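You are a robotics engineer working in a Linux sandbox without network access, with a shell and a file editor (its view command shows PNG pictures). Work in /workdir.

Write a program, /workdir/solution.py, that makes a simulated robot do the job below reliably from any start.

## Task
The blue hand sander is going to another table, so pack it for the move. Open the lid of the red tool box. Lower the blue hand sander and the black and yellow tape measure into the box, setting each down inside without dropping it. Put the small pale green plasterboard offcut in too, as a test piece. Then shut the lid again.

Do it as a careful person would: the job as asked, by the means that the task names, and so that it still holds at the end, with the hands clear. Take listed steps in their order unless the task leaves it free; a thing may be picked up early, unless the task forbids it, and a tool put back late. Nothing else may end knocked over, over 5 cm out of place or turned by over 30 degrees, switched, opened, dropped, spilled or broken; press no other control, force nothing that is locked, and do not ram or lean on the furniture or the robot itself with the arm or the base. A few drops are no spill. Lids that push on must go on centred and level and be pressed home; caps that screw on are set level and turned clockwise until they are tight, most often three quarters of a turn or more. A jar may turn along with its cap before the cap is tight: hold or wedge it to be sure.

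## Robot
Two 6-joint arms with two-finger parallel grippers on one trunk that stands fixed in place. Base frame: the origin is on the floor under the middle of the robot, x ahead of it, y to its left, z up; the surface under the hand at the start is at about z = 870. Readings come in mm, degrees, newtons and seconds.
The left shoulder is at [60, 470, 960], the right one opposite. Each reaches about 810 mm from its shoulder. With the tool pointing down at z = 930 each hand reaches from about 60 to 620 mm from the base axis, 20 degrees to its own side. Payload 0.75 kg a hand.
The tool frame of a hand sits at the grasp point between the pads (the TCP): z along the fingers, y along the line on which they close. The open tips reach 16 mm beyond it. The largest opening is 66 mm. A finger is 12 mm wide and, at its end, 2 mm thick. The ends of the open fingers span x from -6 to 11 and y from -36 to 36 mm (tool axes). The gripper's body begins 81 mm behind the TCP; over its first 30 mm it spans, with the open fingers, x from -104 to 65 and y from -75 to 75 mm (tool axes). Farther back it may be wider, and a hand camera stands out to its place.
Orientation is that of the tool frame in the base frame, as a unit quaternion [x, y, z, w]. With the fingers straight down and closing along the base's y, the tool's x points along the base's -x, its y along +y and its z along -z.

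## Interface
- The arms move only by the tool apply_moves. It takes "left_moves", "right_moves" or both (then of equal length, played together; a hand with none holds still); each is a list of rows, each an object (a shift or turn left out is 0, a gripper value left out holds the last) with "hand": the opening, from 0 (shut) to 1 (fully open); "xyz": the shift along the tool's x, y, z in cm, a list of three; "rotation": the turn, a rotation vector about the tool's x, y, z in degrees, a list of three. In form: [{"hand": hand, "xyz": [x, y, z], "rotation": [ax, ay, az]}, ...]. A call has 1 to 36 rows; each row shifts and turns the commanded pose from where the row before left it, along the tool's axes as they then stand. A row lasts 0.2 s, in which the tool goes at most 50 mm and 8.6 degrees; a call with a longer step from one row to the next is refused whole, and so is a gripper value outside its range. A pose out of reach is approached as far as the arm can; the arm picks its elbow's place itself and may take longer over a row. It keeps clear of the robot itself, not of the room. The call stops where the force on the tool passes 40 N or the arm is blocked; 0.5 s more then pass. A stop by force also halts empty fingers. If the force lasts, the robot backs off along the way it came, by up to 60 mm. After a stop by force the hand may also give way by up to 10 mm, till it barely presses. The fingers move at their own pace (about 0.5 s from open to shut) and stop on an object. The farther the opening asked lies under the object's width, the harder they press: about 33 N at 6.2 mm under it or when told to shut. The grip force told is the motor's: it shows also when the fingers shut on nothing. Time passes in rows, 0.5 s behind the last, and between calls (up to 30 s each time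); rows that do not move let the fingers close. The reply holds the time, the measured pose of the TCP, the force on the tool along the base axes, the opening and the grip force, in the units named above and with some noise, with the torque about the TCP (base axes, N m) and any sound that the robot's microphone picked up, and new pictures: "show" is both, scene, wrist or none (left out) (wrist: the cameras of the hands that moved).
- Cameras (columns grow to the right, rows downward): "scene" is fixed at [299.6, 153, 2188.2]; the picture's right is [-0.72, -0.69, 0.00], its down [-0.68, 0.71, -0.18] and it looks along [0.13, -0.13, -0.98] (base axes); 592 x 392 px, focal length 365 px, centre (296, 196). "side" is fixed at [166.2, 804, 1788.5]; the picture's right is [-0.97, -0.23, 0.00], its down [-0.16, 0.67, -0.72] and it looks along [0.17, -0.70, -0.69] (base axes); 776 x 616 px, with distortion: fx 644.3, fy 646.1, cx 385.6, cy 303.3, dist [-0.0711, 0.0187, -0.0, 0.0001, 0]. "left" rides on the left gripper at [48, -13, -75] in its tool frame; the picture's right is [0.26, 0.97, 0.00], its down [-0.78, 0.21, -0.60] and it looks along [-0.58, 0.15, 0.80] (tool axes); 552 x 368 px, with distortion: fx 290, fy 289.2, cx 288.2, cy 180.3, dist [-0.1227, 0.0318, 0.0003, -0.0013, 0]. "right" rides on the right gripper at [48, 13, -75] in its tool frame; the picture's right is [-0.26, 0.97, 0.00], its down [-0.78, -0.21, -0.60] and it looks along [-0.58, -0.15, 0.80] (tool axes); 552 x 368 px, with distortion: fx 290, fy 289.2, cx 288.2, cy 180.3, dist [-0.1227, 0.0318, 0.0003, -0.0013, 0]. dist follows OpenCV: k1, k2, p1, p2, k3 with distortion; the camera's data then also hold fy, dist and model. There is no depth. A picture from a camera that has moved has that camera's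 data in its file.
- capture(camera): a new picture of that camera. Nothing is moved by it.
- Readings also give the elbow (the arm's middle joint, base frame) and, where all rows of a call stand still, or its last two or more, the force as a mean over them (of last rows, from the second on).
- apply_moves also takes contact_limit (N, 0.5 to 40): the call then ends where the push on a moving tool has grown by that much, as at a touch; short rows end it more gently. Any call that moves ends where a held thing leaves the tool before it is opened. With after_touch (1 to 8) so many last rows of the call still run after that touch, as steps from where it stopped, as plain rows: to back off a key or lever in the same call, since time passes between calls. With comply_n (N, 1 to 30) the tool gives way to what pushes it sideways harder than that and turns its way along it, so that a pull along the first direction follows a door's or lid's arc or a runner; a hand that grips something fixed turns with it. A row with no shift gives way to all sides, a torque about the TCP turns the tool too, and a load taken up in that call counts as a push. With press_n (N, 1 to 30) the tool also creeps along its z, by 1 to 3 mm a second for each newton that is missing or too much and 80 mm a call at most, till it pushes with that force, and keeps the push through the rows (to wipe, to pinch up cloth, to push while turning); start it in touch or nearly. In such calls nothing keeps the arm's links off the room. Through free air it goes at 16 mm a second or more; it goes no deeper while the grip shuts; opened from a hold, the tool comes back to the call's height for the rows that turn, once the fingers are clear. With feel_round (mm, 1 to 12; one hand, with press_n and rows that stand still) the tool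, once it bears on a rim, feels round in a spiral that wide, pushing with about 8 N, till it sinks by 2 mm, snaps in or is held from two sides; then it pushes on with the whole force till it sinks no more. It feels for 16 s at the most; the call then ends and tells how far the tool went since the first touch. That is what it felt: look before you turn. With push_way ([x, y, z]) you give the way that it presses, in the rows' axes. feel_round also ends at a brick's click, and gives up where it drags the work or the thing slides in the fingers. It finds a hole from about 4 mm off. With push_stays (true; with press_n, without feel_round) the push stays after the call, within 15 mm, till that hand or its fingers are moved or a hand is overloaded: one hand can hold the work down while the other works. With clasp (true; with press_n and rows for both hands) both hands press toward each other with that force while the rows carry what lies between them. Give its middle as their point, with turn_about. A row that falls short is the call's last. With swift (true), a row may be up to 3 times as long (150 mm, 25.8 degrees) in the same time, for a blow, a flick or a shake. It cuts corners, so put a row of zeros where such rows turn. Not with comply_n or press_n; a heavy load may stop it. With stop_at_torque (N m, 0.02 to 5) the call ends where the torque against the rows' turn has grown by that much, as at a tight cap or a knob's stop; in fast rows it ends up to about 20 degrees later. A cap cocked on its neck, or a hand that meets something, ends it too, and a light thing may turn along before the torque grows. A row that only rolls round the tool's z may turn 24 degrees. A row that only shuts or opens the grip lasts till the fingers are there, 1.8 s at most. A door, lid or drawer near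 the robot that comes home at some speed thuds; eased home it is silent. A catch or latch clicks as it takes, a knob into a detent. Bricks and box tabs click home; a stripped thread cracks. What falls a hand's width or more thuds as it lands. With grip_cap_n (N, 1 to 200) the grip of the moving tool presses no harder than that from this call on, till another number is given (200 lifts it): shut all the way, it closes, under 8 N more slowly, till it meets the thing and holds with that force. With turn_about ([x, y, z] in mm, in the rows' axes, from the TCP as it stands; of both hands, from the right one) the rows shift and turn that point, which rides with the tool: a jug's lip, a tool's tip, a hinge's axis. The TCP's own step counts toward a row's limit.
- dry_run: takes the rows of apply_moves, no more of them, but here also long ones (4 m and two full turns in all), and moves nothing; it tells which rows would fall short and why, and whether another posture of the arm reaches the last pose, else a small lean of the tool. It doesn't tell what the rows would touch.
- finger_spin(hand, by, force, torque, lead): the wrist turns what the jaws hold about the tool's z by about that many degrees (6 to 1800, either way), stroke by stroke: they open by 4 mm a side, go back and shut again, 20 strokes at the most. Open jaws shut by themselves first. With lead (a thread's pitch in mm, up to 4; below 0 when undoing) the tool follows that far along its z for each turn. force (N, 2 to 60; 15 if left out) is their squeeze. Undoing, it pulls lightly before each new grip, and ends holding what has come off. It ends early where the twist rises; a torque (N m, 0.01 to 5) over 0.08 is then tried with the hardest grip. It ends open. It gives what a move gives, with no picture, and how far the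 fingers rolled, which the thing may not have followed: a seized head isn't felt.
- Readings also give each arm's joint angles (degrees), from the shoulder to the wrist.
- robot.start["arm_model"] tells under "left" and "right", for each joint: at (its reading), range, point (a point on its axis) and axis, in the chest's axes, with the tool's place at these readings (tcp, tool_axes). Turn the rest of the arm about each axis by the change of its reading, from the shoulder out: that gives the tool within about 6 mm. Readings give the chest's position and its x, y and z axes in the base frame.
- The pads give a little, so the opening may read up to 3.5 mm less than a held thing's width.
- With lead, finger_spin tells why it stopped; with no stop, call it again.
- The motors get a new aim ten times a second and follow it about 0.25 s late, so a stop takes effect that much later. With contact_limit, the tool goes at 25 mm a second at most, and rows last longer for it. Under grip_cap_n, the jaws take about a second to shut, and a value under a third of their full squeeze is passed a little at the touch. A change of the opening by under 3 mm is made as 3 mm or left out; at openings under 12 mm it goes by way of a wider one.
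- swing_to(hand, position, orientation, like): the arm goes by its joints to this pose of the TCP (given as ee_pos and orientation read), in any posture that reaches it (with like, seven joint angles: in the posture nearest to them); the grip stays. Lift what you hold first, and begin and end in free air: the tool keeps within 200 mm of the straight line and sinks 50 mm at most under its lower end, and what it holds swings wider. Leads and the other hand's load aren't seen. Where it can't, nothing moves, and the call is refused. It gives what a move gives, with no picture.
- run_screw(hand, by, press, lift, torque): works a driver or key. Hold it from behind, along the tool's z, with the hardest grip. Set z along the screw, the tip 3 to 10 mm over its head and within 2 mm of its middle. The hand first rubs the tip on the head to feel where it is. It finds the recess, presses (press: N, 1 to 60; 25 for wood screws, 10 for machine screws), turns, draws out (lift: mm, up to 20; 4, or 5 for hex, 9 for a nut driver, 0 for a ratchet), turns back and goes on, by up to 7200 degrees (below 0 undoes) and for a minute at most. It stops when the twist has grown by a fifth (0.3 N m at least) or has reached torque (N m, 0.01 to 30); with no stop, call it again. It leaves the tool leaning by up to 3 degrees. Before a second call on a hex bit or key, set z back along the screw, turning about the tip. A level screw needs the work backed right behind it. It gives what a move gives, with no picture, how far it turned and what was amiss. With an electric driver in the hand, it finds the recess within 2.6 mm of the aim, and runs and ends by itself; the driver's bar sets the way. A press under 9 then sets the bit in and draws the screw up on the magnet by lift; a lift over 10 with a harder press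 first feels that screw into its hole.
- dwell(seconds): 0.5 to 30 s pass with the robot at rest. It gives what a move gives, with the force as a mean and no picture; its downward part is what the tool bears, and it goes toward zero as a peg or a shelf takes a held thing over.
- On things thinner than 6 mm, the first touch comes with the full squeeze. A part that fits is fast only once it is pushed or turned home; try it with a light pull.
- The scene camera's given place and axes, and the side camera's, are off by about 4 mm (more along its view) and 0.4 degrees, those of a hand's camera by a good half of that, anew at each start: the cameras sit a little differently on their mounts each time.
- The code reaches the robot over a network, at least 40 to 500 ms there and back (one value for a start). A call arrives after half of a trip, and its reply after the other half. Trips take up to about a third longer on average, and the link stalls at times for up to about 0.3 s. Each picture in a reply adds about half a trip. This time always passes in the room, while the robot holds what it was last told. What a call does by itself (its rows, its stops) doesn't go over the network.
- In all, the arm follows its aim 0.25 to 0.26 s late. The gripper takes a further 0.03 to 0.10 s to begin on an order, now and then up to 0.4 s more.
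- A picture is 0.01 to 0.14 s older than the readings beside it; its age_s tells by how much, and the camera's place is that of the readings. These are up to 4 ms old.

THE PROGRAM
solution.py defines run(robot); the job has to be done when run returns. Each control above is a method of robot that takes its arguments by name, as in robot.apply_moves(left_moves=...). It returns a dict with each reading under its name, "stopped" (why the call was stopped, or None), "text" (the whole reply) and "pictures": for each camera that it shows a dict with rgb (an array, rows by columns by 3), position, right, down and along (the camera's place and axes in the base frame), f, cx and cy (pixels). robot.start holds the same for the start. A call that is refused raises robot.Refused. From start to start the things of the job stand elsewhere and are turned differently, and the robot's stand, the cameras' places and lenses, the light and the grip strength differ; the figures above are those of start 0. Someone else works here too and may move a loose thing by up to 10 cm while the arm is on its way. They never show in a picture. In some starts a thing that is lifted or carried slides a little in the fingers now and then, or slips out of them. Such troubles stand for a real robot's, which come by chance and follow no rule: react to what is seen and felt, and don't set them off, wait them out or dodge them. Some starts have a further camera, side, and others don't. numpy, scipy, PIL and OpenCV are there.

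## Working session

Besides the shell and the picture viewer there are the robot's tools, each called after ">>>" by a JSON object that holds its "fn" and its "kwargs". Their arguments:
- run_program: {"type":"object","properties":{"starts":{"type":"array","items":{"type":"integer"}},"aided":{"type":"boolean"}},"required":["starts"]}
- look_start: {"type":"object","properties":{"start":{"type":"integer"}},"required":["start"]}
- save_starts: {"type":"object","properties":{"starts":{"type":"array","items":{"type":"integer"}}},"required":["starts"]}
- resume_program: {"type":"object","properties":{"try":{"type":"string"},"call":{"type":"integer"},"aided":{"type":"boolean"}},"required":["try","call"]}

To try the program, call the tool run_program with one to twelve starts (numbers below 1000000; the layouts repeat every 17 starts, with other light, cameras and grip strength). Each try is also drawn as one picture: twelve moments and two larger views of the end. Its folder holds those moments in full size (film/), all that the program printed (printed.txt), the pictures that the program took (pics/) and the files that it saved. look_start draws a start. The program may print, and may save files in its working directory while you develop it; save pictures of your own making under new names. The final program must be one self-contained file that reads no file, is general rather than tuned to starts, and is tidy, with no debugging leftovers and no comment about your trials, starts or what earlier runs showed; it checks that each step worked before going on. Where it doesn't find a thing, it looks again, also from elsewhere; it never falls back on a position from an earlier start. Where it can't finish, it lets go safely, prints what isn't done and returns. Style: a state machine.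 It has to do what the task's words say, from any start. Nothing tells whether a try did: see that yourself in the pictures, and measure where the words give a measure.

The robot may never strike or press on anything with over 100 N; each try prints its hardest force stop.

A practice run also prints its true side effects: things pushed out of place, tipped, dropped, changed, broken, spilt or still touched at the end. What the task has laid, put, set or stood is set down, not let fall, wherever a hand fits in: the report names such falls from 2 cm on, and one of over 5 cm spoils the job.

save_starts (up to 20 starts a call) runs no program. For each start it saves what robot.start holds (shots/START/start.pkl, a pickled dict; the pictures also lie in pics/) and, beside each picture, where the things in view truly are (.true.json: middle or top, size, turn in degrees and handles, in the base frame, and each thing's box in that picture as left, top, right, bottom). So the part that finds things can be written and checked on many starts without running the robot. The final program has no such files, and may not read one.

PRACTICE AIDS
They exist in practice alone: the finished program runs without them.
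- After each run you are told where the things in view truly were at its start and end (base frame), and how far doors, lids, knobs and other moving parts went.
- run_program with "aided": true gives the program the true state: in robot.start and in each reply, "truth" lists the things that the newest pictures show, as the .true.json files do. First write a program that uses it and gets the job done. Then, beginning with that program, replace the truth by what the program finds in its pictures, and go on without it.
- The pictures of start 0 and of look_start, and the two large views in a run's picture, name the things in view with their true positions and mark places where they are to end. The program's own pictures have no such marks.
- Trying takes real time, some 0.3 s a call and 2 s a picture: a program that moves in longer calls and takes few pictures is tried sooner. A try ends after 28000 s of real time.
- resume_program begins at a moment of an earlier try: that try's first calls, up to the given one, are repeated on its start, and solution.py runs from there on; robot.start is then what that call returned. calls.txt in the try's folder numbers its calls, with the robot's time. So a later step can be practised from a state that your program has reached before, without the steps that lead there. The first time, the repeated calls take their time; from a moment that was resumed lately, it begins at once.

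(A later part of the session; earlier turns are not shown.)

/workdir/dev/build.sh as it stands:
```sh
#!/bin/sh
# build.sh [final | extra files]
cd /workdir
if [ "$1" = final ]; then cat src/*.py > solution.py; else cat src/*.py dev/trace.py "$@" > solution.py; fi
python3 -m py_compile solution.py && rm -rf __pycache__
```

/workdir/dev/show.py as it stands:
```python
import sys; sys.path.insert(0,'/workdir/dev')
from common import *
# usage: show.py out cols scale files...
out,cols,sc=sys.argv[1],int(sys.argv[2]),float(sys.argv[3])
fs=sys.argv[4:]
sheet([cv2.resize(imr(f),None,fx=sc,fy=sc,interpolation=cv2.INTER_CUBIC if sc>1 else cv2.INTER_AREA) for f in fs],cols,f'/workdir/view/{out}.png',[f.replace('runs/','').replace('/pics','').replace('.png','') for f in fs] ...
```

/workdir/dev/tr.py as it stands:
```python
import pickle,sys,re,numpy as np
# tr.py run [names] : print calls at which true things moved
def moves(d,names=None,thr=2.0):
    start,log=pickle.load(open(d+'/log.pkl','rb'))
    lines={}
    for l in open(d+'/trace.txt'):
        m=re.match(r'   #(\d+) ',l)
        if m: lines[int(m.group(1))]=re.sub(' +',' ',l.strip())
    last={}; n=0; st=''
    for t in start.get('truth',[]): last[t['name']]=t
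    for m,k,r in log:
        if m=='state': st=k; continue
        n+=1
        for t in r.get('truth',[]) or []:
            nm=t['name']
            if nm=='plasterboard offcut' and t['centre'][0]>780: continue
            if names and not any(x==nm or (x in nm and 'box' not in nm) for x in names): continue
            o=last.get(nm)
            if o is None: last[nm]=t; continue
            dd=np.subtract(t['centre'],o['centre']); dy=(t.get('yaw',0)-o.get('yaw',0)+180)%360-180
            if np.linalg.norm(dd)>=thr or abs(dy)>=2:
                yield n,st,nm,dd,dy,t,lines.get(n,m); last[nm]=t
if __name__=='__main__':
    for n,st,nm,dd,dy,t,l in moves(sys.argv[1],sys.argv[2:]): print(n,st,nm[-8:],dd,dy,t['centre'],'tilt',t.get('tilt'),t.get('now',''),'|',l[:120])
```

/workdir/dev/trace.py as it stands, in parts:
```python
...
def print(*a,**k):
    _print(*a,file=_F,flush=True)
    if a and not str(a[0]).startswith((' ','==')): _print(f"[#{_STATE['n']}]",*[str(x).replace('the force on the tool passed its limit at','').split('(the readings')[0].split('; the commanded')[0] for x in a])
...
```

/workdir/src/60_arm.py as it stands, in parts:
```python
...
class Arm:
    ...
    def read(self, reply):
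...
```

```bash
cd /workdir/dev && python3 tr.py ../runs/028_start69 "hand sander" "tool box" 2>&1 | cut -c1-220 | awk '$1>=100 && $1<=156' | head -30; grep -E '^   #1(1[6-9]|2[0-9]|3[0-9]|4[0-9]|5[0-2]) ' ../runs/028_start69/trace.txt | cut -c1-130
```

```text
101 set_down d sander [  -3.   -6. -161.] -1.0 [409.0, 122.0, 915.0] tilt 0  | #101 t180 l grip<_drop n2 p[ 404. 120. 1100.] e[-1.1 -0.3 -0.4] r0.8 lag-0.6 g60.5 F[-18 18 -15]
123 pick d sander [-1. -1. 69.] -1.0 [408.0, 121.0, 984.0] tilt 1  | #123 t212 l pick n7 p[ 403. 75. 1010.] e[-2.1 -0.3 2.2] r0.8 lag-28.9 g25.9 F[ 5 -5 -8]
125 carry d sander [-2. 49. 70.] 4.0 [406.0, 170.0, 1054.0] tilt 23  | #125 t216 l travel<carry n8 p[ 401. 136. 1095.] e[-0.4 -3.4 -5.1] r1.2 lag-24.4 g25.9 F[ 3 -5 -9]
128 set_down d sander [ -2.   1. -17.] 4.0 [404.0, 171.0, 1037.0] tilt 27  | #128 t217 l set_down n3 p[ 402. 140. 1079.] e[ 0.2 0.2 -1.5] r0.6 lag2.4 g25.9 F[ 0 -1 5]
129 set_down d sander [  1.  -1. -41.] 0.0 [405.0, 170.0, 996.0] tilt 28  | #129 t219 l set_down n4 p[ 403. 140. 1038.] e[ 1.4 0.2 -1.8] r0.6 lag-21.4 g25.9 F[ 23 -18 6]
130 set_down d sander [ -3.  -5. -49.] -3.0 [402.0, 165.0, 947.0] tilt 25  | #130 t221 l set_down n6 p[399. 133. 988.] e[-2.4 -6.4 7.7] r2.0 lag-2.0 g25.9 F[ 17 -20 13]
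133 recover d sander [ 4.  6. 89.] 3.0 [406.0, 171.0, 1036.0] tilt 29  | #133 t226 l back_off<recover n12 p[ 405. 142. 1078.] e[ 2.8 2.6 -5. ] r1.1 lag-3.1 g25.9 F[-21 16 -16]
135 carry d sander [21. -6. 12.] -2.0 [427.0, 165.0, 1048.0] tilt 35  | #135 t228 l travel<carry n2 p[ 422. 140. 1093.] e[-0.1 -1.8 -7.1] r0.8 lag-27.4 g25.9 F[ 4 -3 -6]
138 set_down d sander [  1.   6. -12.] 1.0 [428.0, 171.0, 1036.0] tilt 32  | #138 t230 l set_down n3 p[ 425. 144. 1080.] e[ 3. 1.6 -0.4] r1.0 lag-3.6 g25.9 F[-11 10 -8]
139 set_down d sander [ -7.   0. -41.] 1.0 [421.0, 171.0, 995.0] tilt 29  | #139 t232 l set_down n4 p[ 419. 142. 1037.] e[-2.2 -0.3 -3. ] r0.8 lag-22.7 g25.9 F[ 26 -19 6]
140 set_down d sander [  3.  -2. -47.] -2.0 [424.0, 169.0, 948.0] tilt 25  | #140 t234 l set_down n6 p[421. 138. 989.] e[-0.8 -4.5 8.7] r1.6 lag-10.6 g25.9 F[ 20 -16 8]
142 set_down d sander [-1.  3. -4.] -2.0 [423.0, 172.0, 944.0] tilt 21  | #142 t236 l settle<set_down n1 p[420. 138. 981.] e[-1.5 -3.8 1.2] r0.8 lag11.4 g25.9 F[ 1 -9 10]
143 set_down d sander [  1.  16. -19.] -1.0 [424.0, 188.0, 925.0] tilt 6  | #143 t237 l land<set_down n4 p[422. 145. 950.] e[-0. 3. -3.8] r0.7 lag7.3 g25.6 F[ 4 -10 10]
144 set_down d sander [ 0. -1. -2.] 0.0 [424.0, 187.0, 923.0] tilt 5  | #144 t238 l land<set_down n1 p[422. 144. 948.] e[-0.1 2.2 -2.7] r0.6 lag8.4 g25.3 F[ 2 -10 11]
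145 set_down d sander [ 0.  1. -2.] 0.0 [424.0, 188.0, 921.0] tilt 4  | #145 t239 l land<set_down n1 p[421. 144. 945.] e[-0.2 2. -3.5] r0.7 lag7.5 g25.3 F[ 2 -9 9]
146 set_down d sander [ 0.  0. -2.] 0.0 [424.0, 188.0, 919.0] tilt 2  | #146 t240 l land<set_down n1 p[421. 144. 942.] e[-0.4 1.9 -3.3] r0.7 lag7.7 g25.3 F[ 3 -10 10]
147 set_down d sander [ 1.  1. -2.] 0.0 [425.0, 189.0, 917.0] tilt 1  | #147 t241 l land<set_down n1 p[421. 144. 938.] e[-0.4 1.8 -3.8] r0.9 lag7.2 g25.3 F[ 3 -9 9]
148 set_down d sander [-1.  0. -2.] -1.0 [424.0, 189.0, 915.0] tilt 0  | #148 t242 l land<set_down n1 p[421. 144. 936.] e[-0.8 2.2 -3.4] r0.9 lag7.6 g25.3 F[ 6 -10 14]
   #117 t204 l grip<pick n2 p[411.  91. 979.] e[-1.1 -0.3 -1.4] r0.2 lag-22.7 g51.8 F[ 22 -19   5]
   #118 t205 l pick n1 p[413.  78. 977.] e[ 2.1 -2.1  4.5] r1.2 lag-3.4 g51.8 F[-19  18  -7]
   #119 t206 l settle<pick n1 p[410.  80. 971.] e[-1.6 -0.2 -1. ] r0.5 lag1.7 g51.8 F[ 1 -1  4]
   #120 t208 l pick n5 p[405.  78. 934.] e[-0.3  2.5 -4.3] r1.0 lag-15.9 g51.8 F[ 17 -14   3]
   #121 t209 l settle<pick n1 p[405.  77. 939.] e[-0.6  1.1  1.2] r0.2 lag-25.1 g51.8 F[ 12 -10  -3]
   #122 t210 l grip<pick n2 p[405.  76. 941.] e[-0.8  0.2  3. ] r0.2 lag-23.3 g25.9 F[ 22 -20   0]
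   #123 t212 l pick n7 p[ 403.   75. 1010.] e[-2.1 -0.3  2.2] r0.8 lag-28.9 g25.9 F[ 5 -5 -8]
   #125 t216 l travel<carry n8 p[ 401.  136. 1095.] e[-0.4 -3.4 -5.1] r1.2 lag-24.4 g25.9 F[ 3 -5 -9]
   #128 t217 l set_down n3 p[ 402.  140. 1079.] e[ 0.2  0.2 -1.5] r0.6 lag2.4 g25.9 F[ 0 -1  5]
   #129 t219 l set_down n4 p[ 403.  140. 1038.] e[ 1.4  0.2 -1.8] r0.6 lag-21.4 g25.9 F[ 23 -18   6]
   #130 t221 l set_down n6 p[399. 133. 988.] e[-2.4 -6.4  7.7] r2.0 lag-2.0 g25.9 F[ 17 -20  13]
   #131 t222 l wait<recover n2 p[399. 133. 987.] e[-2.7 -6.7  7.4] r2.2 lag-2.3 g25.9 F[ 16 -19  11]
   #132 t223 r wait<recover n2 p[ 298. -470. 1164.] e[-2.5  0.1  4.9] r1.0 lag-1.5 g65.9 F[2 0 2]
   #133 t226 l back_off<recover n12 p[ 405.  142. 1078.] e[ 2.8  2.6 -5. ] r1.1 lag-3.1 g25.9 F[-21  16 -16]
   #135 t228 l travel<carry n2 p[ 422.  140. 1093.] e[-0.1 -1.8 -7.1] r0.8 lag-27.4 g25.9 F[ 4 -3 -6]
   #138 t230 l set_down n3 p[ 425.  144. 1080.] e[ 3.   1.6 -0.4] r1.0 lag-3.6 g25.9 F[-11  10  -8]
   #139 t232 l set_down n4 p[ 419.  142. 1037.] e[-2.2 -0.3 -3. ] r0.8 lag-22.7 g25.9 F[ 26 -19   6]
   #140 t234 l set_down n6 p[421. 138. 989.] e[-0.8 -4.5  8.7] r1.6 lag-10.6 g25.9 F[ 20 -16   8]
   #141 t235 l settle<set_down n1 p[420. 136. 987.] e[-1.2 -6.   7. ] r1.8 lag10.9 g25.9 F[-3 -4  9]
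   #142 t236 l settle<set_down n1 p[420. 138. 981.] e[-1.5 -3.8  1.2] r0.8 lag11.4 g25.9 F[ 1 -9 10]
   #143 t237 l land<set_down n4 p[422. 145. 950.] e[-0.   3.  -3.8] r0.7 lag7.3 g25.6 F[  4 -10  10]
   #144 t238 l land<set_down n1 p[422. 144. 948.] e[-0.1  2.2 -2.7] r0.6 lag8.4 g25.3 F[  2 -10  11]
   #145 t239 l land<set_down n1 p[421. 144. 945.] e[-0.2  2.  -3.5] r0.7 lag7.5 g25.3 F[ 2 -9  9]
   #146 t240 l land<set_down n1 p[421. 144. 942.] e[-0.4  1.9 -3.3] r0.7 lag7.7 g25.3 F[  3 -10  10]
   #147 t241 l land<set_down n1 p[421. 144. 938.] e[-0.4  1.8 -3.8] r0.9 lag7.2 g25.3 F[ 3 -9  9]
   #148 t242 l land<set_down n1 p[421. 144. 936.] e[-0.8  2.2 -3.4] r0.9 lag7.6 g25.3 F[  6 -10  14]
   #149 t242 l land<set_down n1 p[421. 144. 936.] e[-0.7  2.2 -0.4] r0.8 lag10.5 g25.3 F[ 12 -15  19]
   #150 t243 l relax<land n1 p[421. 144. 936.] e[-0.1  0.1 -0. ] r0.2 lag10.9 g25.3 F[-6 -4  9]
   #151 t245 l grip<set_down n2 p[425. 154. 928.] e[ 4.6  9.8 -7.8] r1.7 lag2.9 g48.3 F[ 0 -1  4]
   #152 t249 l set_down n16 p[ 432.  153. 1096.] e[4.6 6.9 1.2] r1.4 lag-20.4 g48.3 F[ 9 -7  0]
```

```bash
cd /workdir/dev && python3 show.py a 3 0.8 ../runs/028_start69/fit099.png ../runs/028_start69/fit116.png ../runs/028_start69/fit126.png ../runs/028_start69/fit136.png ../runs/028_start69/fit137.png ../runs/028_start69/fit155.png; ls ../view/a.png
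```

```text
../view/a.png
```

```bash
cd /workdir; awk 'length>120{print FILENAME":"FNR": "length}' src/*.py; python3 -m pyflakes --version 2>&1 | head -1; python3 - <<'E'
import ast,re,glob
src=''.join(open(f).read() for f in sorted(glob.glob('src/*.py')))
t=ast.parse(src)
names=set()
for n in ast.walk(t):
    if isinstance(n,(ast.FunctionDef,ast.ClassDef)): names.add(n.name)
    if isinstance(n,ast.Name) and isinstance(n.ctx,ast.Store): names.add(n.id)
    if isinstance(n,ast.Attribute) and isinstance(n.ctx,ast.Store): names.add(n.attr)
    if isinstance(n,ast.arg): names.add(n.arg)
for x in sorted(names):
    c=len(re.findall(r'\b'+re.escape(x)+r'\b',src))
    if c<2: print('once',x)
# attributes stored but never loaded
st={n.attr for n in ast.walk(t) if isinstance(n,ast.Attribute) and isinstance(n.ctx,ast.Store)}
ld={n.attr for n in ast.walk(t) if isinstance(n,ast.Attribute) and isinstance(n.ctx,ast.Load)}
print('never loaded',st-ld)
for f in ast.walk(t):
    if isinstance(f,ast.FunctionDef):
        used={n.id for n in ast.walk(f) if isinstance(n,ast.Name) and isinstance(n.ctx,ast.Load)}
        for a in f.args.args:
            if a.arg not in used and a.arg not in('self',): print('unused arg',f.name,a.arg)
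        for n in ast.walk(f):
            if isinstance(n,ast.Name) and isinstance(n.ctx,ast.Store) and n.id not in used and n.id!='_': print('unused var',f.name,n.id)
E
```

```text
src/60_arm.py:53: 124
src/70_job.py:178: 124
python3.13: No module named pyflakes
never loaded {'marks'}
```

>>> {"fn": "run_program", "kwargs": {"starts": [75,76,77,78,79,80,81,82,83,84,85,86], "aided": true}}

```text
start 75: the program ran to its end; ended at 464 s after 238 calls; force stops 0; side effects: none; picture: runs/029_start75/film.png
truly, at the start (base frame, mm): fitter's tool box lid middle [372.0, -100.0, 1037.0], turned to -0.0 degrees (shut 0.0, open 105.0); hand sander middle [359.0, 277.0, 911.0], turned 45.0 degrees; fitter's tool box middle [373.0, -100.0, 931.0], turned -89.0 degrees; tape measure middle [293.0, -348.0, 903.0], turned 26.0 degrees; plasterboard offcut middle [650.0, -468.0, 880.0], turned 27.0 degrees; steel pipe middle [477.0, 472.0, 902.0], turned -90.0 degrees
truly, at the end (base frame, mm): fitter's tool box lid middle [377.0, -102.0, 1037.0], turned to -0.0 degrees (shut 0.0, open 105.0); hand sander middle [342.0, -13.0, 915.0], turned -91.0 degrees; fitter's tool box middle [378.0, -102.0, 931.0], turned -91.0 degrees; tape measure middle [418.0, -134.0, 907.0], turned 58.0 degrees; plasterboard offcut middle [364.0, -211.0, 880.0], turned 58.0 degrees; steel pipe middle [477.0, 472.0, 902.0], turned -90.0 degrees
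truly, parts that move: fitter's tool box lid turns from 0 (shut) to 105 (open) degrees: -0 at the start, -0 to 105 on the way, -0 at the end
[#117] pick: the plasterboard offcut has moved
[#238] the sander, the tape measure and the offcut are in the box, and its lid is shut
raise_lid pick set_down pick set_down pick recover pick set_down pick set_down take_open_lid finish t=463.5

start 76: the program ran to its end; ended at 412 s after 249 calls; force stops 0; side effects: none; picture: runs/029_start76/film.png
truly, at the start (base frame, mm): fitter's tool box lid middle [401.0, -1.0, 1037.0], turned to -0.0 degrees (shut 0.0, open 105.0); hand sander middle [395.0, 401.0, 911.0], turned -62.0 degrees; fitter's tool box middle [402.0, -1.0, 931.0], turned -81.0 degrees; tape measure middle [493.0, -399.0, 903.0], turned -18.0 degrees; plasterboard offcut middle [654.0, -355.0, 880.0], turned -46.0 degrees; steel pipe middle [527.0, 572.0, 902.0], turned -90.0 degrees
truly, at the end (base frame, mm): fitter's tool box lid middle [403.0, -1.0, 1037.0], turned to -0.0 degrees (shut 0.0, open 105.0); hand sander middle [358.0, 78.0, 915.0], turned -79.0 degrees; fitter's tool box middle [404.0, -1.0, 931.0], turned -80.0 degrees; tape measure middle [447.0, -20.0, 907.0], turned 54.0 degrees; plasterboard offcut middle [412.0, -120.0, 880.0], turned 70.0 degrees; steel pipe middle [527.0, 572.0, 902.0], turned -90.0 degrees
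truly, parts that move: fitter's tool box lid turns from 0 (shut) to 105 (open) degrees: -0 at the start, -0 to 105 on the way, -0 at the end
[#249] the sander, the tape measure and the offcut are in the box, and its lid is shut
pick set_down raise_lid pick set_down pick set_down pick set_down take_open_lid finish t=411.4

start 77: the program ran to its end; ended at 409 s after 252 calls; force stops 0; side effects: none; picture: runs/029_start77/film.png
truly, at the start (base frame, mm): fitter's tool box lid middle [370.0, -119.0, 1037.0], turned to -0.0 degrees (shut 0.0, open 105.0); hand sander middle [388.0, 211.0, 911.0], turned -172.0 degrees; fitter's tool box middle [371.0, -119.0, 931.0], turned -104.0 degrees; tape measure middle [326.0, -495.0, 903.0], turned -92.0 degrees; plasterboard offcut middle [598.0, -311.0, 880.0], turned 77.0 degrees; steel pipe middle [477.0, 472.0, 902.0], turned -90.0 degrees
truly, at the end (base frame, mm): fitter's tool box lid middle [378.0, -120.0, 1037.0], turned to -0.0 degrees (shut 0.0, open 105.0); hand sander middle [372.0, -31.0, 915.0], turned -106.0 degrees; fitter's tool box middle [379.0, -120.0, 931.0], turned -105.0 degrees; tape measure middle [415.0, -153.0, 907.0], turned 28.0 degrees; plasterboard offcut middle [338.0, -229.0, 880.0], turned -138.0 degrees; steel pipe middle [477.0, 472.0, 902.0], turned -90.0 degrees
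truly, parts that move: fitter's tool box lid turns from 0 (shut) to 105 (open) degrees: -0 at the start, -0 to 105 on the way, -0 at the end
[#158] pick: the plasterboard offcut has moved
[#252] the sander, the tape measure and the offcut are in the box, and its lid is shut
pick set_down raise_lid pick set_down pick set_down pick recover pick set_down take_open_lid finish t=408.7

start 78: the program ran to its end; ended at 351 s after 221 calls; force stops 0; side effects: none; picture: runs/029_start78/film.png
truly, at the start (base frame, mm): fitter's tool box lid middle [437.0, -44.0, 1037.0], turned to -0.0 degrees (shut 0.0, open 105.0); hand sander middle [500.0, 284.0, 911.0], turned -50.0 degrees; fitter's tool box middle [438.0, -44.0, 931.0], turned -102.0 degrees; tape measure middle [400.0, -341.0, 903.0], turned 55.0 degrees; plasterboard offcut middle [651.0, -441.0, 880.0], turned 75.0 degrees; steel pipe middle [577.0, 472.0, 902.0], turned -90.0 degrees
truly, at the end (base frame, mm): fitter's tool box lid middle [443.0, -43.0, 1037.0], turned to -0.0 degrees (shut 0.0, open 105.0); hand sander middle [424.0, 48.0, 915.0], turned -102.0 degrees; fitter's tool box middle [444.0, -44.0, 931.0], turned -101.0 degrees; tape measure middle [480.0, -77.0, 907.0], turned 34.0 degrees; plasterboard offcut middle [409.0, -158.0, 880.0], turned 49.0 degrees; steel pipe middle [577.0, 472.0, 902.0], turned -90.0 degrees
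truly, parts that move: fitter's tool box lid turns from 0 (shut) to 105 (open) degrees: -0 at the start, -0 to 105 on the way, -0 at the end
[#221] the sander, the tape measure and the offcut are in the box, and its lid is shut
pick set_down raise_lid pick set_down pick set_down pick set_down take_open_lid finish t=350.7

start 79: the program ran to its end; ended at 423 s after 201 calls; force stops 0; side effects: none; picture: runs/029_start79/film.png
truly, at the start (base frame, mm): fitter's tool box lid middle [393.0, -76.0, 1037.0], turned to -0.0 degrees (shut 0.0, open 105.0); hand sander middle [454.0, 261.0, 911.0], turned -109.0 degrees; fitter's tool box middle [394.0, -76.0, 931.0], turned -91.0 degrees; tape measure middle [309.0, -413.0, 903.0], turned 26.0 degrees; plasterboard offcut middle [644.0, -341.0, 880.0], turned -130.0 degrees; steel pipe middle [477.0, 472.0, 902.0], turned -90.0 degrees
truly, at the end (base frame, mm): fitter's tool box lid middle [398.0, -72.0, 1037.0], turned to -0.0 degrees (shut 0.0, open 105.0); hand sander middle [368.0, 14.0, 915.0], turned -92.0 degrees; fitter's tool box middle [399.0, -72.0, 931.0], turned -92.0 degrees; tape measure middle [435.0, -103.0, 907.0], turned 43.0 degrees; plasterboard offcut middle [411.0, -202.0, 880.0], turned 102.0 degrees; steel pipe middle [477.0, 472.0, 902.0], turned -90.0 degrees
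truly, parts that move: fitter's tool box lid turns from 0 (shut) to 105 (open) degrees: -0 at the start, -0 to 105 on the way, -0 at the end
[#201] the sander, the tape measure and the offcut are in the box, and its lid is shut
raise_lid pick set_down pick set_down pick set_down take_open_lid finish t=421.9

start 80: the program ran to its end; ended at 383 s after 238 calls; force stops 0; side effects: none; picture: runs/029_start80/film.png
truly, at the start (base frame, mm): fitter's tool box lid middle [415.0, 44.0, 1037.0], turned to -0.0 degrees (shut 0.0, open 105.0); hand sander middle [475.0, 380.0, 911.0], turned -119.0 degrees; fitter's tool box middle [416.0, 44.0, 931.0], turned -84.0 degrees; tape measure middle [438.0, -367.0, 903.0], turned -114.0 degrees; plasterboard offcut middle [614.0, -282.0, 880.0], turned -144.0 degrees; steel pipe middle [527.0, 572.0, 902.0], turned -90.0 degrees
truly, at the end (base frame, mm): fitter's tool box lid middle [421.0, 43.0, 1037.0], turned to -0.0 degrees (shut 0.0, open 105.0); hand sander middle [380.0, 127.0, 915.0], turned 96.0 degrees; fitter's tool box middle [422.0, 43.0, 931.0], turned -84.0 degrees; tape measure middle [462.0, 15.0, 907.0], turned -115.0 degrees; plasterboard offcut middle [411.0, -76.0, 880.0], turned -130.0 degrees; steel pipe middle [527.0, 572.0, 902.0], turned -90.0 degrees
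truly, parts that move: fitter's tool box lid turns from 0 (shut) to 105 (open) degrees: -0 at the start, -0 to 105 on the way, -0 at the end
[#238] the sander, the tape measure and the offcut are in the box, and its lid is shut
pick set_down raise_lid pick set_down pick set_down pick set_down take_open_lid finish t=383.0

start 81: the program ran to its end; ended at 460 s after 285 calls; force stops 0; side effects: none; picture: runs/029_start81/film.png
truly, at the start (base frame, mm): fitter's tool box lid middle [361.0, -42.0, 1037.0], turned to -0.0 degrees (shut 0.0, open 105.0); hand sander middle [433.0, 289.0, 911.0], turned 38.0 degrees; fitter's tool box middle [362.0, -42.0, 931.0], turned -84.0 degrees; tape measure middle [552.0, -418.0, 903.0], turned -109.0 degrees; plasterboard offcut middle [724.0, -358.0, 880.0], turned 158.0 degrees; steel pipe middle [527.0, 472.0, 902.0], turned -90.0 degrees
truly, at the end (base frame, mm): fitter's tool box lid middle [361.0, -42.0, 1037.0], turned to -0.0 degrees (shut 0.0, open 105.0); hand sander middle [433.0, 289.0, 911.0], turned 38.0 degrees; fitter's tool box middle [362.0, -42.0, 931.0], turned -84.0 degrees; tape measure middle [552.0, -418.0, 903.0], turned -109.0 degrees; plasterboard offcut middle [721.0, -366.0, 880.0], turned 161.0 degrees; steel pipe middle [527.0, 472.0, 902.0], turned -90.0 degrees
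truly, parts that move: fitter's tool box lid turns from 0 (shut) to 105 (open) degrees: -0 at the start, -0 to -0 on the way, -0 at the end
[#20] pick: a finger came down on the plasterboard offcut
[#45] pick: a finger came down on the plasterboard offcut
[#67] pick: a finger came down on the plasterboard offcut
[#91] pick: a finger came down on the plasterboard offcut
[#115] pick: a finger came down on the plasterboard offcut
[#135] pick: a finger came down on the plasterboard offcut
[#155] pick: a finger came down on the plasterboard offcut
[#175] pick: a finger came down on the plasterboard offcut
[#197] pick: a finger came down on the plasterboard offcut
[#219] pick: a finger came down on the plasterboard offcut
[#241] pick: a finger came down on the plasterboard offcut
[#261] pick: a finger came down on the plasterboard offcut
[#284] pick: a finger came down on the plasterboard offcut
[#285] not done: the hand sander is not in the box; the tape measure is not in the box; the plasterboard offcut is not in the box
pick recover pick recover pick recover pick recover pick recover pick recover pick recover pick recover pick recover pick recover pick recover pick recover pick give_up t=460.3

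start 82: the program ran to its end; ended at 391 s after 231 calls; force stops 0; side effects: none; picture: runs/029_start82/film.png
truly, at the start (base frame, mm): fitter's tool box lid middle [385.0, -16.0, 1037.0], turned to -0.0 degrees (shut 0.0, open 105.0); hand sander middle [480.0, 327.0, 911.0], turned -92.0 degrees; fitter's tool box middle [386.0, -16.0, 931.0], turned -97.0 degrees; tape measure middle [501.0, -391.0, 903.0], turned -118.0 degrees; plasterboard offcut middle [665.0, -495.0, 880.0], turned 116.0 degrees; steel pipe middle [527.0, 472.0, 902.0], turned -90.0 degrees
truly, at the end (base frame, mm): fitter's tool box lid middle [391.0, -17.0, 1037.0], turned to -0.0 degrees (shut 0.0, open 105.0); hand sander middle [372.0, 77.0, 915.0], turned -99.0 degrees; fitter's tool box middle [392.0, -17.0, 931.0], turned -99.0 degrees; tape measure middle [424.0, -43.0, 907.0], turned -146.0 degrees; plasterboard offcut middle [359.0, -127.0, 880.0], turned -129.0 degrees; steel pipe middle [527.0, 472.0, 902.0], turned -90.0 degrees
truly, parts that move: fitter's tool box lid turns from 0 (shut) to 105 (open) degrees: -0 at the start, -0 to 105 on the way, -0 at the end
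[#231] the sander, the tape measure and the offcut are in the box, and its lid is shut
pick set_down raise_lid pick set_down pick set_down pick set_down take_open_lid finish t=390.2

start 83: the program ran to its end; ended at 407 s after 215 calls; force stops 0; side effects: none; picture: runs/029_start83/film.png
truly, at the start (base frame, mm): fitter's tool box lid middle [379.0, 0.0, 1037.0], turned to -0.0 degrees (shut 0.0, open 105.0); hand sander middle [466.0, 328.0, 911.0], turned 75.0 degrees; fitter's tool box middle [380.0, 0.0, 931.0], turned -101.0 degrees; tape measure middle [357.0, -301.0, 903.0], turned -163.0 degrees; plasterboard offcut middle [592.0, -334.0, 880.0], turned -178.0 degrees; steel pipe middle [527.0, 522.0, 902.0], turned -90.0 degrees
truly, at the end (base frame, mm): fitter's tool box lid middle [389.0, 5.0, 1037.0], turned to -0.0 degrees (shut 0.0, open 105.0); hand sander middle [371.0, 97.0, 915.0], turned 80.0 degrees; fitter's tool box middle [390.0, 5.0, 931.0], turned -100.0 degrees; tape measure middle [424.0, -38.0, 907.0], turned -146.0 degrees; plasterboard offcut middle [363.0, -106.0, 880.0], turned -145.0 degrees; steel pipe middle [527.0, 522.0, 902.0], turned -90.0 degrees
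truly, parts that move: fitter's tool box lid turns from 0 (shut) to 105 (open) degrees: -0 at the start, -0 to 105 on the way, -0 at the end
[#116] pick: the plasterboard offcut has moved
[#215] the sander, the tape measure and the offcut are in the box, and its lid is shut
raise_lid pick set_down pick set_down pick recover pick set_down take_open_lid finish t=405.9

start 84: the program ran to its end; ended at 361 s after 223 calls; force stops 0; side effects: none; picture: runs/029_start84/film.png
truly, at the start (base frame, mm): fitter's tool box lid middle [464.0, -73.0, 1037.0], turned to -0.0 degrees (shut 0.0, open 105.0); hand sander middle [503.0, 276.0, 911.0], turned 17.0 degrees; fitter's tool box middle [465.0, -73.0, 931.0], turned -88.0 degrees; tape measure middle [391.0, -465.0, 903.0], turned 0.0 degrees; plasterboard offcut middle [719.0, -457.0, 880.0], turned -62.0 degrees; steel pipe middle [577.0, 422.0, 902.0], turned -90.0 degrees
truly, at the end (base frame, mm): fitter's tool box lid middle [467.0, -76.0, 1037.0], turned to -0.0 degrees (shut 0.0, open 105.0); hand sander middle [435.0, 7.0, 915.0], turned -88.0 degrees; fitter's tool box middle [468.0, -76.0, 931.0], turned -89.0 degrees; tape measure middle [507.0, -97.0, 907.0], turned 46.0 degrees; plasterboard offcut middle [455.0, -192.0, 880.0], turned -121.0 degrees; steel pipe middle [577.0, 422.0, 902.0], turned -90.0 degrees
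truly, parts that move: fitter's tool box lid turns from 0 (shut) to 105 (open) degrees: -0 at the start, -0 to 105 on the way, -0 at the end
[#223] the sander, the tape measure and the offcut are in the box, and its lid is shut
drag raise_lid pick set_down pick set_down pick set_down take_open_lid finish t=361.1

start 85: the program ran to its end; ended at 393 s after 225 calls; force stops 0; side effects: none; picture: runs/029_start85/film.png
truly, at the start (base frame, mm): fitter's tool box lid middle [464.0, -23.0, 1037.0], turned to -0.0 degrees (shut 0.0, open 105.0); hand sander middle [462.0, 330.0, 911.0], turned -107.0 degrees; fitter's tool box middle [465.0, -23.0, 931.0], turned -109.0 degrees; tape measure middle [443.0, -432.0, 903.0], turned -113.0 degrees; plasterboard offcut middle [655.0, -442.0, 880.0], turned -29.0 degrees; steel pipe middle [577.0, 522.0, 902.0], turned -90.0 degrees
truly, at the end (base frame, mm): fitter's tool box lid middle [461.0, -21.0, 1037.0], turned to -0.0 degrees (shut 0.0, open 105.0); hand sander middle [454.0, 72.0, 915.0], turned -107.0 degrees; fitter's tool box middle [462.0, -21.0, 931.0], turned -107.0 degrees; tape measure middle [495.0, -56.0, 907.0], turned -154.0 degrees; plasterboard offcut middle [418.0, -127.0, 880.0], turned -138.0 degrees; steel pipe middle [577.0, 522.0, 902.0], turned -90.0 degrees
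truly, parts that move: fitter's tool box lid turns from 0 (shut) to 105 (open) degrees: -0 at the start, -0 to 105 on the way, -0 at the end
[#225] the sander, the tape measure and the offcut are in the box, and its lid is shut
pick set_down raise_lid pick set_down pick set_down pick set_down take_open_lid finish t=393.1

start 86: the program ran to its end; ended at 459 s after 270 calls; force stops 0; side effects: none; picture: runs/029_start86/film.png
truly, at the start (base frame, mm): fitter's tool box lid middle [448.0, 41.0, 1037.0], turned to -0.0 degrees (shut 0.0, open 105.0); hand sander middle [462.0, 420.0, 911.0], turned 142.0 degrees; fitter's tool box middle [449.0, 41.0, 931.0], turned -85.0 degrees; tape measure middle [538.0, -342.0, 903.0], turned 75.0 degrees; plasterboard offcut middle [643.0, -345.0, 880.0], turned -106.0 degrees; steel pipe middle [527.0, 572.0, 902.0], turned -90.0 degrees
truly, at the end (base frame, mm): fitter's tool box lid middle [459.0, 46.0, 1037.0], turned to -0.0 degrees (shut 0.0, open 105.0); hand sander middle [416.0, 132.0, 915.0], turned 97.0 degrees; fitter's tool box middle [460.0, 46.0, 931.0], turned -83.0 degrees; tape measure middle [498.0, 21.0, 907.0], turned 65.0 degrees; plasterboard offcut middle [457.0, -61.0, 880.0], turned 51.0 degrees; steel pipe middle [527.0, 572.0, 902.0], turned -90.0 degrees
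truly, parts that move: fitter's tool box lid turns from 0 (shut) to 105 (open) degrees: -0 at the start, -0 to 105 on the way, -0 at the end
[#270] the sander, the tape measure and the offcut are in the box, and its lid is shut
pick set_down raise_lid pick set_down pick set_down pick set_down pick set_down take_open_lid finish t=458.3
```

```bash
cd /workdir/dev && sed -n 1,75p ../runs/029_start81/trace.txt | cut -c1-150; python3 tr.py ../runs/029_start81 "plasterboard offcut" 2>&1 | cut -c1-220 | head
```

```text
== survey #0
  #1 box True [359. -39. 870.] 6.6 0 q0.96 m157 x[ 1.4  0.2 -0.1 -0.   0.   0.3  1. ]
   hand sander True [430. 293. 870.] 38.6 False
   tape measure True [ 551. -415.  870.] 72.1 False
   plasterboard offcut True [ 724. -353.  870.] -22.0 False
== calibrate #1
   #2 t6 l travel<view_of_lid n21 p[ 279.  155. 1202.] e[ 0.2 -0.4 -3.1] r0.5 lag-2.9 g65.9 F[ -8  12 -12]
  calibrated left [-7.5  4.4 -4.7] [ 0.   0.  -0.  -1.9 -0.3 -1. ] q0.88 m192 x[38.9 11.7  4.   0.3 -0.2  7.7 -0. ]
   #4 t11 l travel<park n21 p[ 300.  470. 1158.] e[ 0.  -0.3 -0.5] r0.4 lag-2.6 g65.9 F[12 -2  8]
   #5 t15 r travel<view_of_lid n18 p[ 287. -222. 1206.] e[-0.7 -0.   0.5] r0.2 lag0.8 g65.9 F[ -7  -9 -13]
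  calibrated right [-5.6 -5.7  1.4] [ 0.   0.   0.   2.1 -0.8 -0.5] q0.87 m164 x[ 36.  -15.7  -4.1  -0.6   0.3  -9.2  -0. ]
   #7 t20 r travel<park n18 p[ 300. -471. 1157.] e[-1.  -1.1 -1.3] r0.4 lag-3.3 g65.9 F[11  1  7]
== decide #7
  move plasterboard offcut False 5.0 tilt 42 joints [ 18.  63.  40. -35.  48.  57.] spot [ 380. -400.  870.] 60.0
== approach #7
   #8 t29 r travel<approach n22 p[ 663. -329.  921.] e[ 3.2 -1.7 -1.5] r0.2 lag-3.5 g65.9 F[-18  -8   0]
  #9 sight 7.053803825818809 [ 722. -348.  874.] -20.5 q0.83 m79 x[-2.   5.5  4.   0.4  0.3  1.4]
== pick #9
   #10 t31 r pick n2 p[ 679. -335.  911.] e[-3.3 -1.8 -1.5] r0.4 lag-3.6 g65.9 F[-20  -7   1]
   #11 t31 r settle<pick n1 p[ 683. -333.  912.] e[ 0.4 -0.4 -0.3] r0.2 lag-3.1 g65.9 F[-21  -8  -1]
  #12 sight 1.0874152833427762 [ 723. -349.  874.] -20.6 q0.87 m85 x[ 0.5 -0.9 -0.3  0.4  0.1 -0.1]
   #13 t33 r grip<pick n2 p[ 683. -333.  912.] e[ 0.7 -0.4 -0.3] r0.3 lag-3.0 g65.9 F[-20  -8   0]
   #14 t34 r pick n1 p[ 692. -338.  913.] e[-0.8 -0.2  0.5] r0.3 lag-2.7 g65.9 F[-24  -7   0]
   #15 t35 r pick n4 p[ 716. -344.  908.] e[1.1 1.5 2.1] r0.2 lag-1.1 g65.9 F[-26  -9   0]
   #16 t36 r settle<pick n1 p[ 716. -345.  908.] e[1.4 0.7 1.3] r0.2 lag-26.6 g65.9 F[28 11 -2]
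   #17 t37 r land<pick n1 p[ 713. -347.  896.] e[-1.3 -1.  -2.9] r0.4 lag-2.2 g65.5 F[17  7  7]
   #18 t38 r land<pick n1 p[ 713. -347.  896.] e[-1.3 -1.   0.1] r0.6 lag4.3 g65.5 F[5 4 9]
   #19 t38 r land<pick n1 p[ 714. -347.  896.] e[-0.9 -0.8  3.1] r0.7 lag7.3 g65.9 F[-1  2 11]
   #20 t39 r relax<land n1 p[ 714. -346.  896.] e[-0.   0.1 -0. ] r0.4 lag4.2 g65.9 F[16  8 10]
pick: a finger came down on the plasterboard offcut
== recover #20
   #21 t40 l wait<recover n2 p[ 297.  471. 1159.] e[-3.1  1.2 -0. ] r0.4 lag-2.1 g65.9 F[4 0 2]
   #22 t42 r wait<recover n2 p[ 714. -346.  896.] e[-0.1  0.2  0.1] r0.4 lag4.3 g65.9 F[12  6  8]
   #23 t43 l grip<recover n2 p[ 297.  471. 1159.] e[-3.2  1.3  0.1] r0.5 lag-2.0 g65.9 F[ 4 -1  2]
   #24 t44 l grip<recover n2 p[ 297.  471. 1159.] e[-3.2  1.3  0.1] r0.5 lag-2.0 g65.9 F[4 0 1]
   #25 t45 r grip<recover n2 p[ 714. -346.  896.] e[-0.2  0.2  0. ] r0.5 lag4.3 g65.9 F[8 4 8]
   #26 t48 r back_off<recover n14 p[ 690. -334.  994.] e[-1.   3.9 -1.5] r0.5 lag-30.9 g65.9 F[ 0  0 -8]
   #27 t49 r grip<recover n2 p[ 690. -334.  995.] e[-1.3  3.9 -0.7] r0.5 lag-30.1 g65.9 F[ 5  1 -7]
== survey #27
   #28 t54 r travel<park n23 p[ 298. -469. 1157.] e[-2.2  1.6 -0.9] r0.2 lag-2.9 g65.9 F[11  2  8]
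  #29 box True [359. -39. 870.] 6.6 0 q0.96 m157 x[-0.3  0.  -0.2 -0.   0.  -0.   1.2]
   hand sander True [430. 293. 870.] 38.6 False
   tape measure True [ 550. -414.  870.] 69.2 False
   plasterboard offcut True [ 724. -353.  870.] -21.6 False
== decide #29
  move plasterboard offcut False 5.0 tilt 42 joints [ 18.  63.  40. -35.  48.  57.] spot [ 380. -400.  870.] 60.0
== approach #29
   #30 t64 r travel<approach n22 p[ 662. -329.  922.] e[ 2.3 -0.7 -0.3] r0.4 lag-2.2 g65.9 F[-18  -8   1]
  #31 sight 6.719321858613412 [ 723. -348.  874.] -20.6 q0.84 m80 x[-1.7  5.1  4.1  0.3  0.2  1. ]
== pick #31
   #32 t66 r pick n2 p[ 682. -333.  911.] e[-1.   0.2 -1.7] r0.5 lag-2.8 g65.9 F[-21  -7   1]
  #33 sight 0.4918387487922971 [ 722. -349.  874.] -20.6 q0.86 m82 x[ 3.2  0.   3.9  0.3 -0.   7.7]
   #34 t67 r grip<pick n2 p[ 682. -333.  911.] e[-0.2  0.2 -2.1] r0.5 lag-3.2 g65.9 F[-19  -5   1]
   #35 t68 r pick n1 p[ 690. -339.  911.] e[-2.2 -1.3 -1.5] r0.4 lag-3.0 g65.9 F[-22  -8   0]
   #36 t69 r settle<pick n1 p[ 694. -339.  912.] e[ 1.2 -1.4 -0.9] r0.5 lag-3.8 g65.9 F[-22  -9   0]
   #37 t70 r settle<pick n1 p[ 695. -337.  912.] e[ 2.8  0.5 -0.3] r0.9 lag-26.4 g65.9 F[25  9 -2]
   #38 t70 r settle<pick n1 p[ 694. -337.  913.] e[ 1.2 -0.1  0.1] r0.7 lag-25.6 g65.9 F[24  9 -3]
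   #39 t72 r pick n4 p[ 712. -344.  909.] e[-2.1  1.4  2.7] r0.5 lag-1.1 g65.9 F[-25  -8  -1]
   #40 t73 r settle<pick n1 p[ 714. -345.  905.] e[-0.1  0.5 -1.5] r0.2 lag-2.8 g65.9 F[-26  -8   0]
   #41 t74 r land<pick n1 p[ 714. -347.  898.] e[-0.2 -0.9 -0.7] r0.2 lag2.0 g65.9 F[5 4 5]
   #42 t74 r land<pick n1 p[ 714. -347.  896.] e[ 0.1 -1.   0.3] r0.2 lag2.9 g65.9 F[4 4 6]
   #43 t75 r land<pick n1 p[ 715. -346.  895.] e[ 0.4 -0.7  2.9] r0.4 lag5.5 g65.5 F[11  5 10]
   #44 t76 r land<pick n1 p[ 715. -346.  896.] e[ 0.7 -0.5  6.1] r0.6 lag8.7 g65.5 F[ 9  5 12]
   #45 t77 r relax<land n1 p[ 715. -346.  896.] e[-0.   0.1  0.4] r0.3 lag3.1 g65.9 F[-20  -7   5]
pick: a finger came down on the plasterboard offcut
== recover #45
   #46 t78 l wait<recover n2 p[ 296.  472. 1160.] e[-4.   1.5  1.1] r0.4 lag-1.0 g65.9 F[3 0 0]
   #47 t79 r wait<recover n2 p[ 715. -346.  896.] e[0.1 0.1 0.5] r0.4 lag3.2 g65.9 F[-18  -5   5]
   #48 t80 l grip<recover n2 p[ 296.  472. 1160.] e[-4.   1.5  1.1] r0.5 lag-1.0 g65.9 F[ 1 -1  1]
   #49 t81 l grip<recover n2 p[ 296.  472. 1160.] e[-4.1  1.5  1.1] r0.5 lag-1.0 g65.9 F[ 2 -1  0]
   #50 t82 r grip<recover n2 p[ 715. -346.  896.] e[0.2 0.1 0.4] r0.4 lag3.1 g65.9 F[-15  -4   5]
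   #51 t85 r back_off<recover n14 p[ 693. -337. 1001.] e[-0.   0.9  5.1] r0.4 lag-27.0 g65.9 F[-3 -1 -8]
   #52 t86 r grip<recover n2 p[ 693. -337. 1001.] e[-0.   1.   5.6] r0.4 lag-26.5 g65.9 F[ 6  2 -5]
== survey #52
   #53 t92 r travel<park n23 p[ 299. -471. 1158.] e[-1.5 -0.7 -0. ] r0.3 lag-2.0 g65.9 F[10  1  8]
285 give_up d offcut [-3. -8.  0.] 3.0 [721.0, -366.0, 880.0] tilt 0  | #285 t460 r travel<park n27 p[ 296. -471. 1154.] e[-4.2 -0.8 -4. ] r0.3 lag-6.0 g65.9 F[11 2 8]
```

```bash
cd /workdir/dev && ls ../runs/029_start81/ | head -12; python3 show.py a 2 1.0 ../runs/029_start81/fit003.png ../runs/029_start81/fit006.png ../runs/029_start81/fit009.png ../runs/029_start81/fit011.png
```

```text
calls.txt
film
film.png
fit001.png
fit003.png
fit006.png
fit009.png
fit012.png
fit029.png
fit031.png
fit033.png
fit054.png[ WARN:0@0.063] global loadsave.cpp:275 findDecoder imread_('../runs/029_start81/fit011.png'): can't open/read file: check file path/integrity
Traceback (most recent call last):
  File "/workdir/dev/show.py", line 6, in <module>
    sheet([cv2.resize(imr(f),None,fx=sc,fy=sc,interpolation=cv2.INTER_CUBIC if sc>1 else cv2.INTER_AREA) for f in fs],cols,f'/workdir/view/{out}.png',[f.replace('runs/','').replace('/pics','').replace('.png','') for f in fs])
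                      ~~~^^^
  File "/workdir/dev/common.py", line 20, in imr
    def imr(p): return cv2.imread(p)[:,:,::-1]
                       ~~~~~~~~~~~~~^^^^^^^^^^
TypeError: 'NoneType' object is not subscriptable
```

```bash
cd /workdir/dev && python3 show.py a 2 1.2 ../runs/029_start81/fit009.png ../runs/029_start81/fit012.png ../runs/029_start81/fit031.png ../runs/029_start81/fit033.png; cat x4.py; cat x3.py
```

```text
def run(robot):
    r=_Robot(robot); a=Arm(r,'right')
    print(robot.start['text'][-400:])
    p0=a.reading
    rep=r.swing_to(hand='right',**a.posture); a.read(rep); print(rep['text'][-700:]); print('moved',position(a.reading)-position(p0),rotation(inverse(p0)@a.reading))
    a.forget_goal(); a.wait(); print('moved',position(a.reading)-position(p0))
    a.push(a.goal@shift(-80*Z)); print('lag',position(a.reading)-position(a.command))
    a.push(shift([-50,-150,50])@a.goal); print('lag',position(a.reading)-position(a.command))
    a.posture={'position':[300.4, -469.7, 1158.3],'orientation':[0.002, 1.0, 0.001, -0.003],'like':[0.0, -19.3, 0.0, 90.8, 0.1, 108.8, 0.1]}
    a.swing_to(a.posture); print(a.report[-600:]); a.push(shift([30,0,-30])@a.goal); print('lag',position(a.reading)-position(a.command))
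_old_things=things_to_pack
def things_to_pack():
    ts=_old_things(); ts[1].grasps=grasps_at((0,0,41),6,(-20,20)); return ts
```

View /workdir/view/a.png

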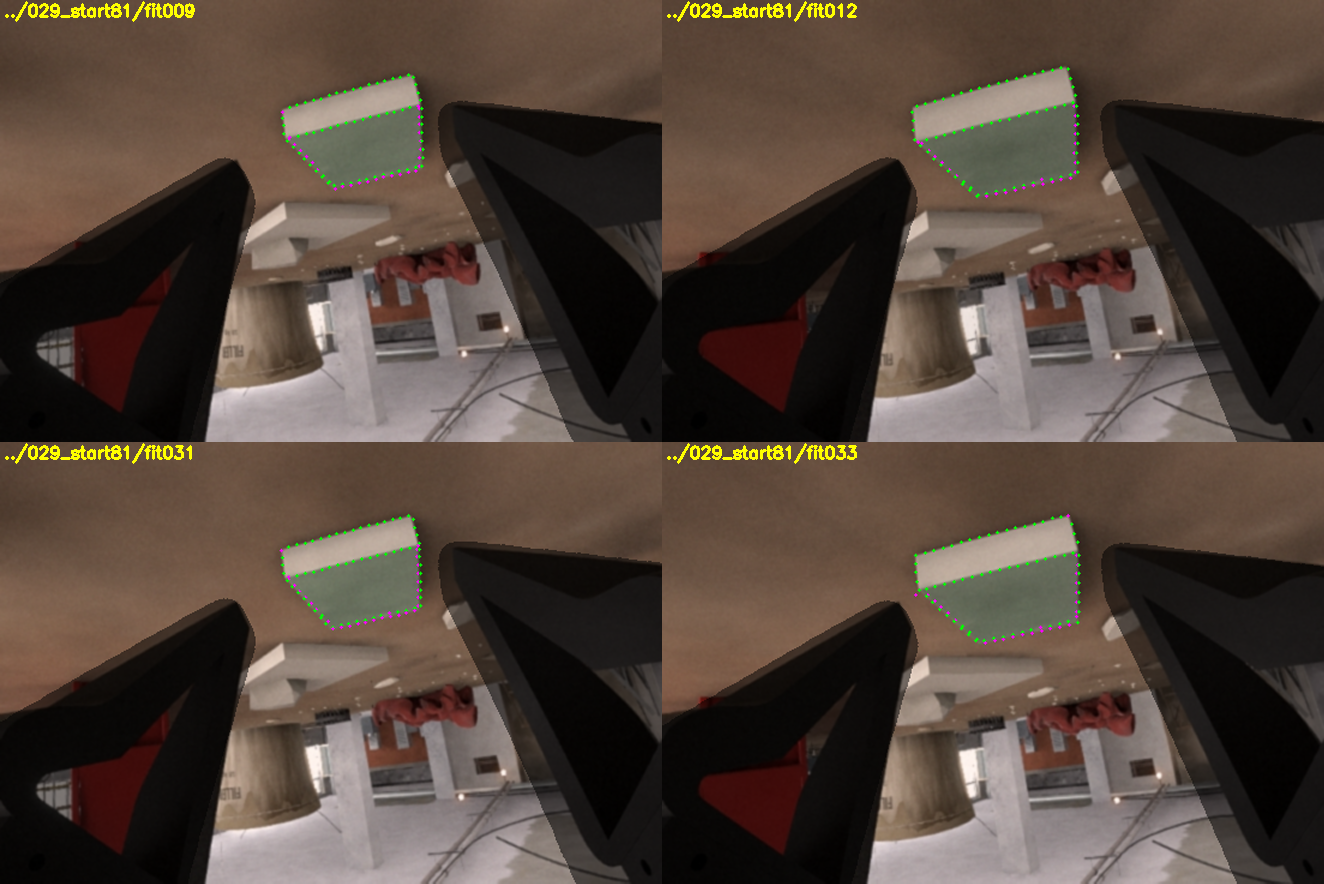

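```bash
cd /workdir && cat > dev/x6.py <<'E'
def run(robot):
    for c in ('right','side'):
        r=robot.capture(camera=c)
    _print(r['text'][-600:])
    rep=robot.apply_moves(right_moves=[{'hand':0},{}],show='wrist'); _print(rep['right_finger_gap'],rep['right_ee_pos'])
E
dev/build.sh dev/x6.py; head -24 runs/029_start81/calls.txt | tail -8 | cut -c1-150
```

```text
17 36.7 s apply_moves
18 37.5 s apply_moves
19 38.4 s apply_moves
20 39.4 s apply_moves
21 40.4 s apply_moves
22 41.6 s apply_moves
23 42.6 s apply_moves
24 43.6 s apply_moves
```

>>> {"fn": "resume_program", "kwargs": {"try": "029_start81", "call": 19, "aided": true}}

```text
start 81: the program ran to its end; ended at 40 s after 3 calls; force stops 0; side effects: plasterboard offcut is still touched; picture: runs/030_start81/film.png
truly, at the start (base frame, mm): fitter's tool box lid middle [361.0, -42.0, 1037.0], turned to -0.0 degrees (shut 0.0, open 105.0); hand sander middle [433.0, 289.0, 911.0], turned 38.0 degrees; fitter's tool box middle [362.0, -42.0, 931.0], turned -84.0 degrees; tape measure middle [552.0, -418.0, 903.0], turned -109.0 degrees; plasterboard offcut middle [724.0, -358.0, 880.0], turned 158.0 degrees; steel pipe middle [527.0, 472.0, 902.0], turned -90.0 degrees
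truly, at the end (base frame, mm): fitter's tool box lid middle [361.0, -42.0, 1037.0], turned to -0.0 degrees (shut 0.0, open 105.0); hand sander middle [433.0, 289.0, 911.0], turned 38.0 degrees; fitter's tool box middle [362.0, -42.0, 931.0], turned -84.0 degrees; tape measure middle [552.0, -418.0, 903.0], turned -109.0 degrees; plasterboard offcut middle [725.0, -356.0, 880.0], turned 158.0 degrees; plaster flake middle [831.0, -341.0, 877.0], turned 153.0 degrees; plasterboard offcut middle [837.0, -495.0, 880.0], turned -70.0 degrees; rubble lump middle [831.0, -522.0, 898.0], turned -90.0 degrees; plaster crumb middle [809.0, -150.0, 879.0], turned -40.0 degrees; plaster crumb middle [924.0, -250.0, 878.0], turned 50.0 degrees; plaster flake middle [1050.0, -350.0, 877.0], turned -90.0 degrees; plaster crumb middle [1018.0, -192.0, 879.0], turned 60.0 degrees; steel pipe middle [527.0, 472.0, 902.0], turned -90.0 degrees; plaster crumb middle [894.0, -48.0, 879.0], turned 0.0 degrees; plaster flake middle [1040.0, -510.0, 877.0], turned 111.0 degrees; plaster flake middle [940.0, -641.0, 877.0], turned 44.0 degrees
truly, parts that move: fitter's tool box lid turns from 0 (shut) to 105 (open) degrees: -0 at the start, -0 to -0 on the way, -0 at the end
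taken
49.0 [719.8, -346.1, 896.7]
```

```bash
cd /workdir && ls runs/030_start81/pics && python3 - <<'E'
import cv2,glob,json,numpy as np
fs=sorted(glob.glob('runs/030_start81/pics/*.png'))
print(fs)
ims=[]
for f in fs:
    im=cv2.imread(f)
    if 'side' in f:
        im=cv2.resize(im[130:330,0:300],(552,368),interpolation=cv2.INTER_CUBIC)
    elif 'right' not in f: continue
    ims.append(im)
cv2.imwrite('view/a.png',np.hstack(ims[-3:]))
E
```

```text
026_right.json
026_right.png
027_side.json
027_side.png
028_right.json
028_right.png
['runs/030_start81/pics/026_right.png', 'runs/030_start81/pics/027_side.png', 'runs/030_start81/pics/028_right.png']
```

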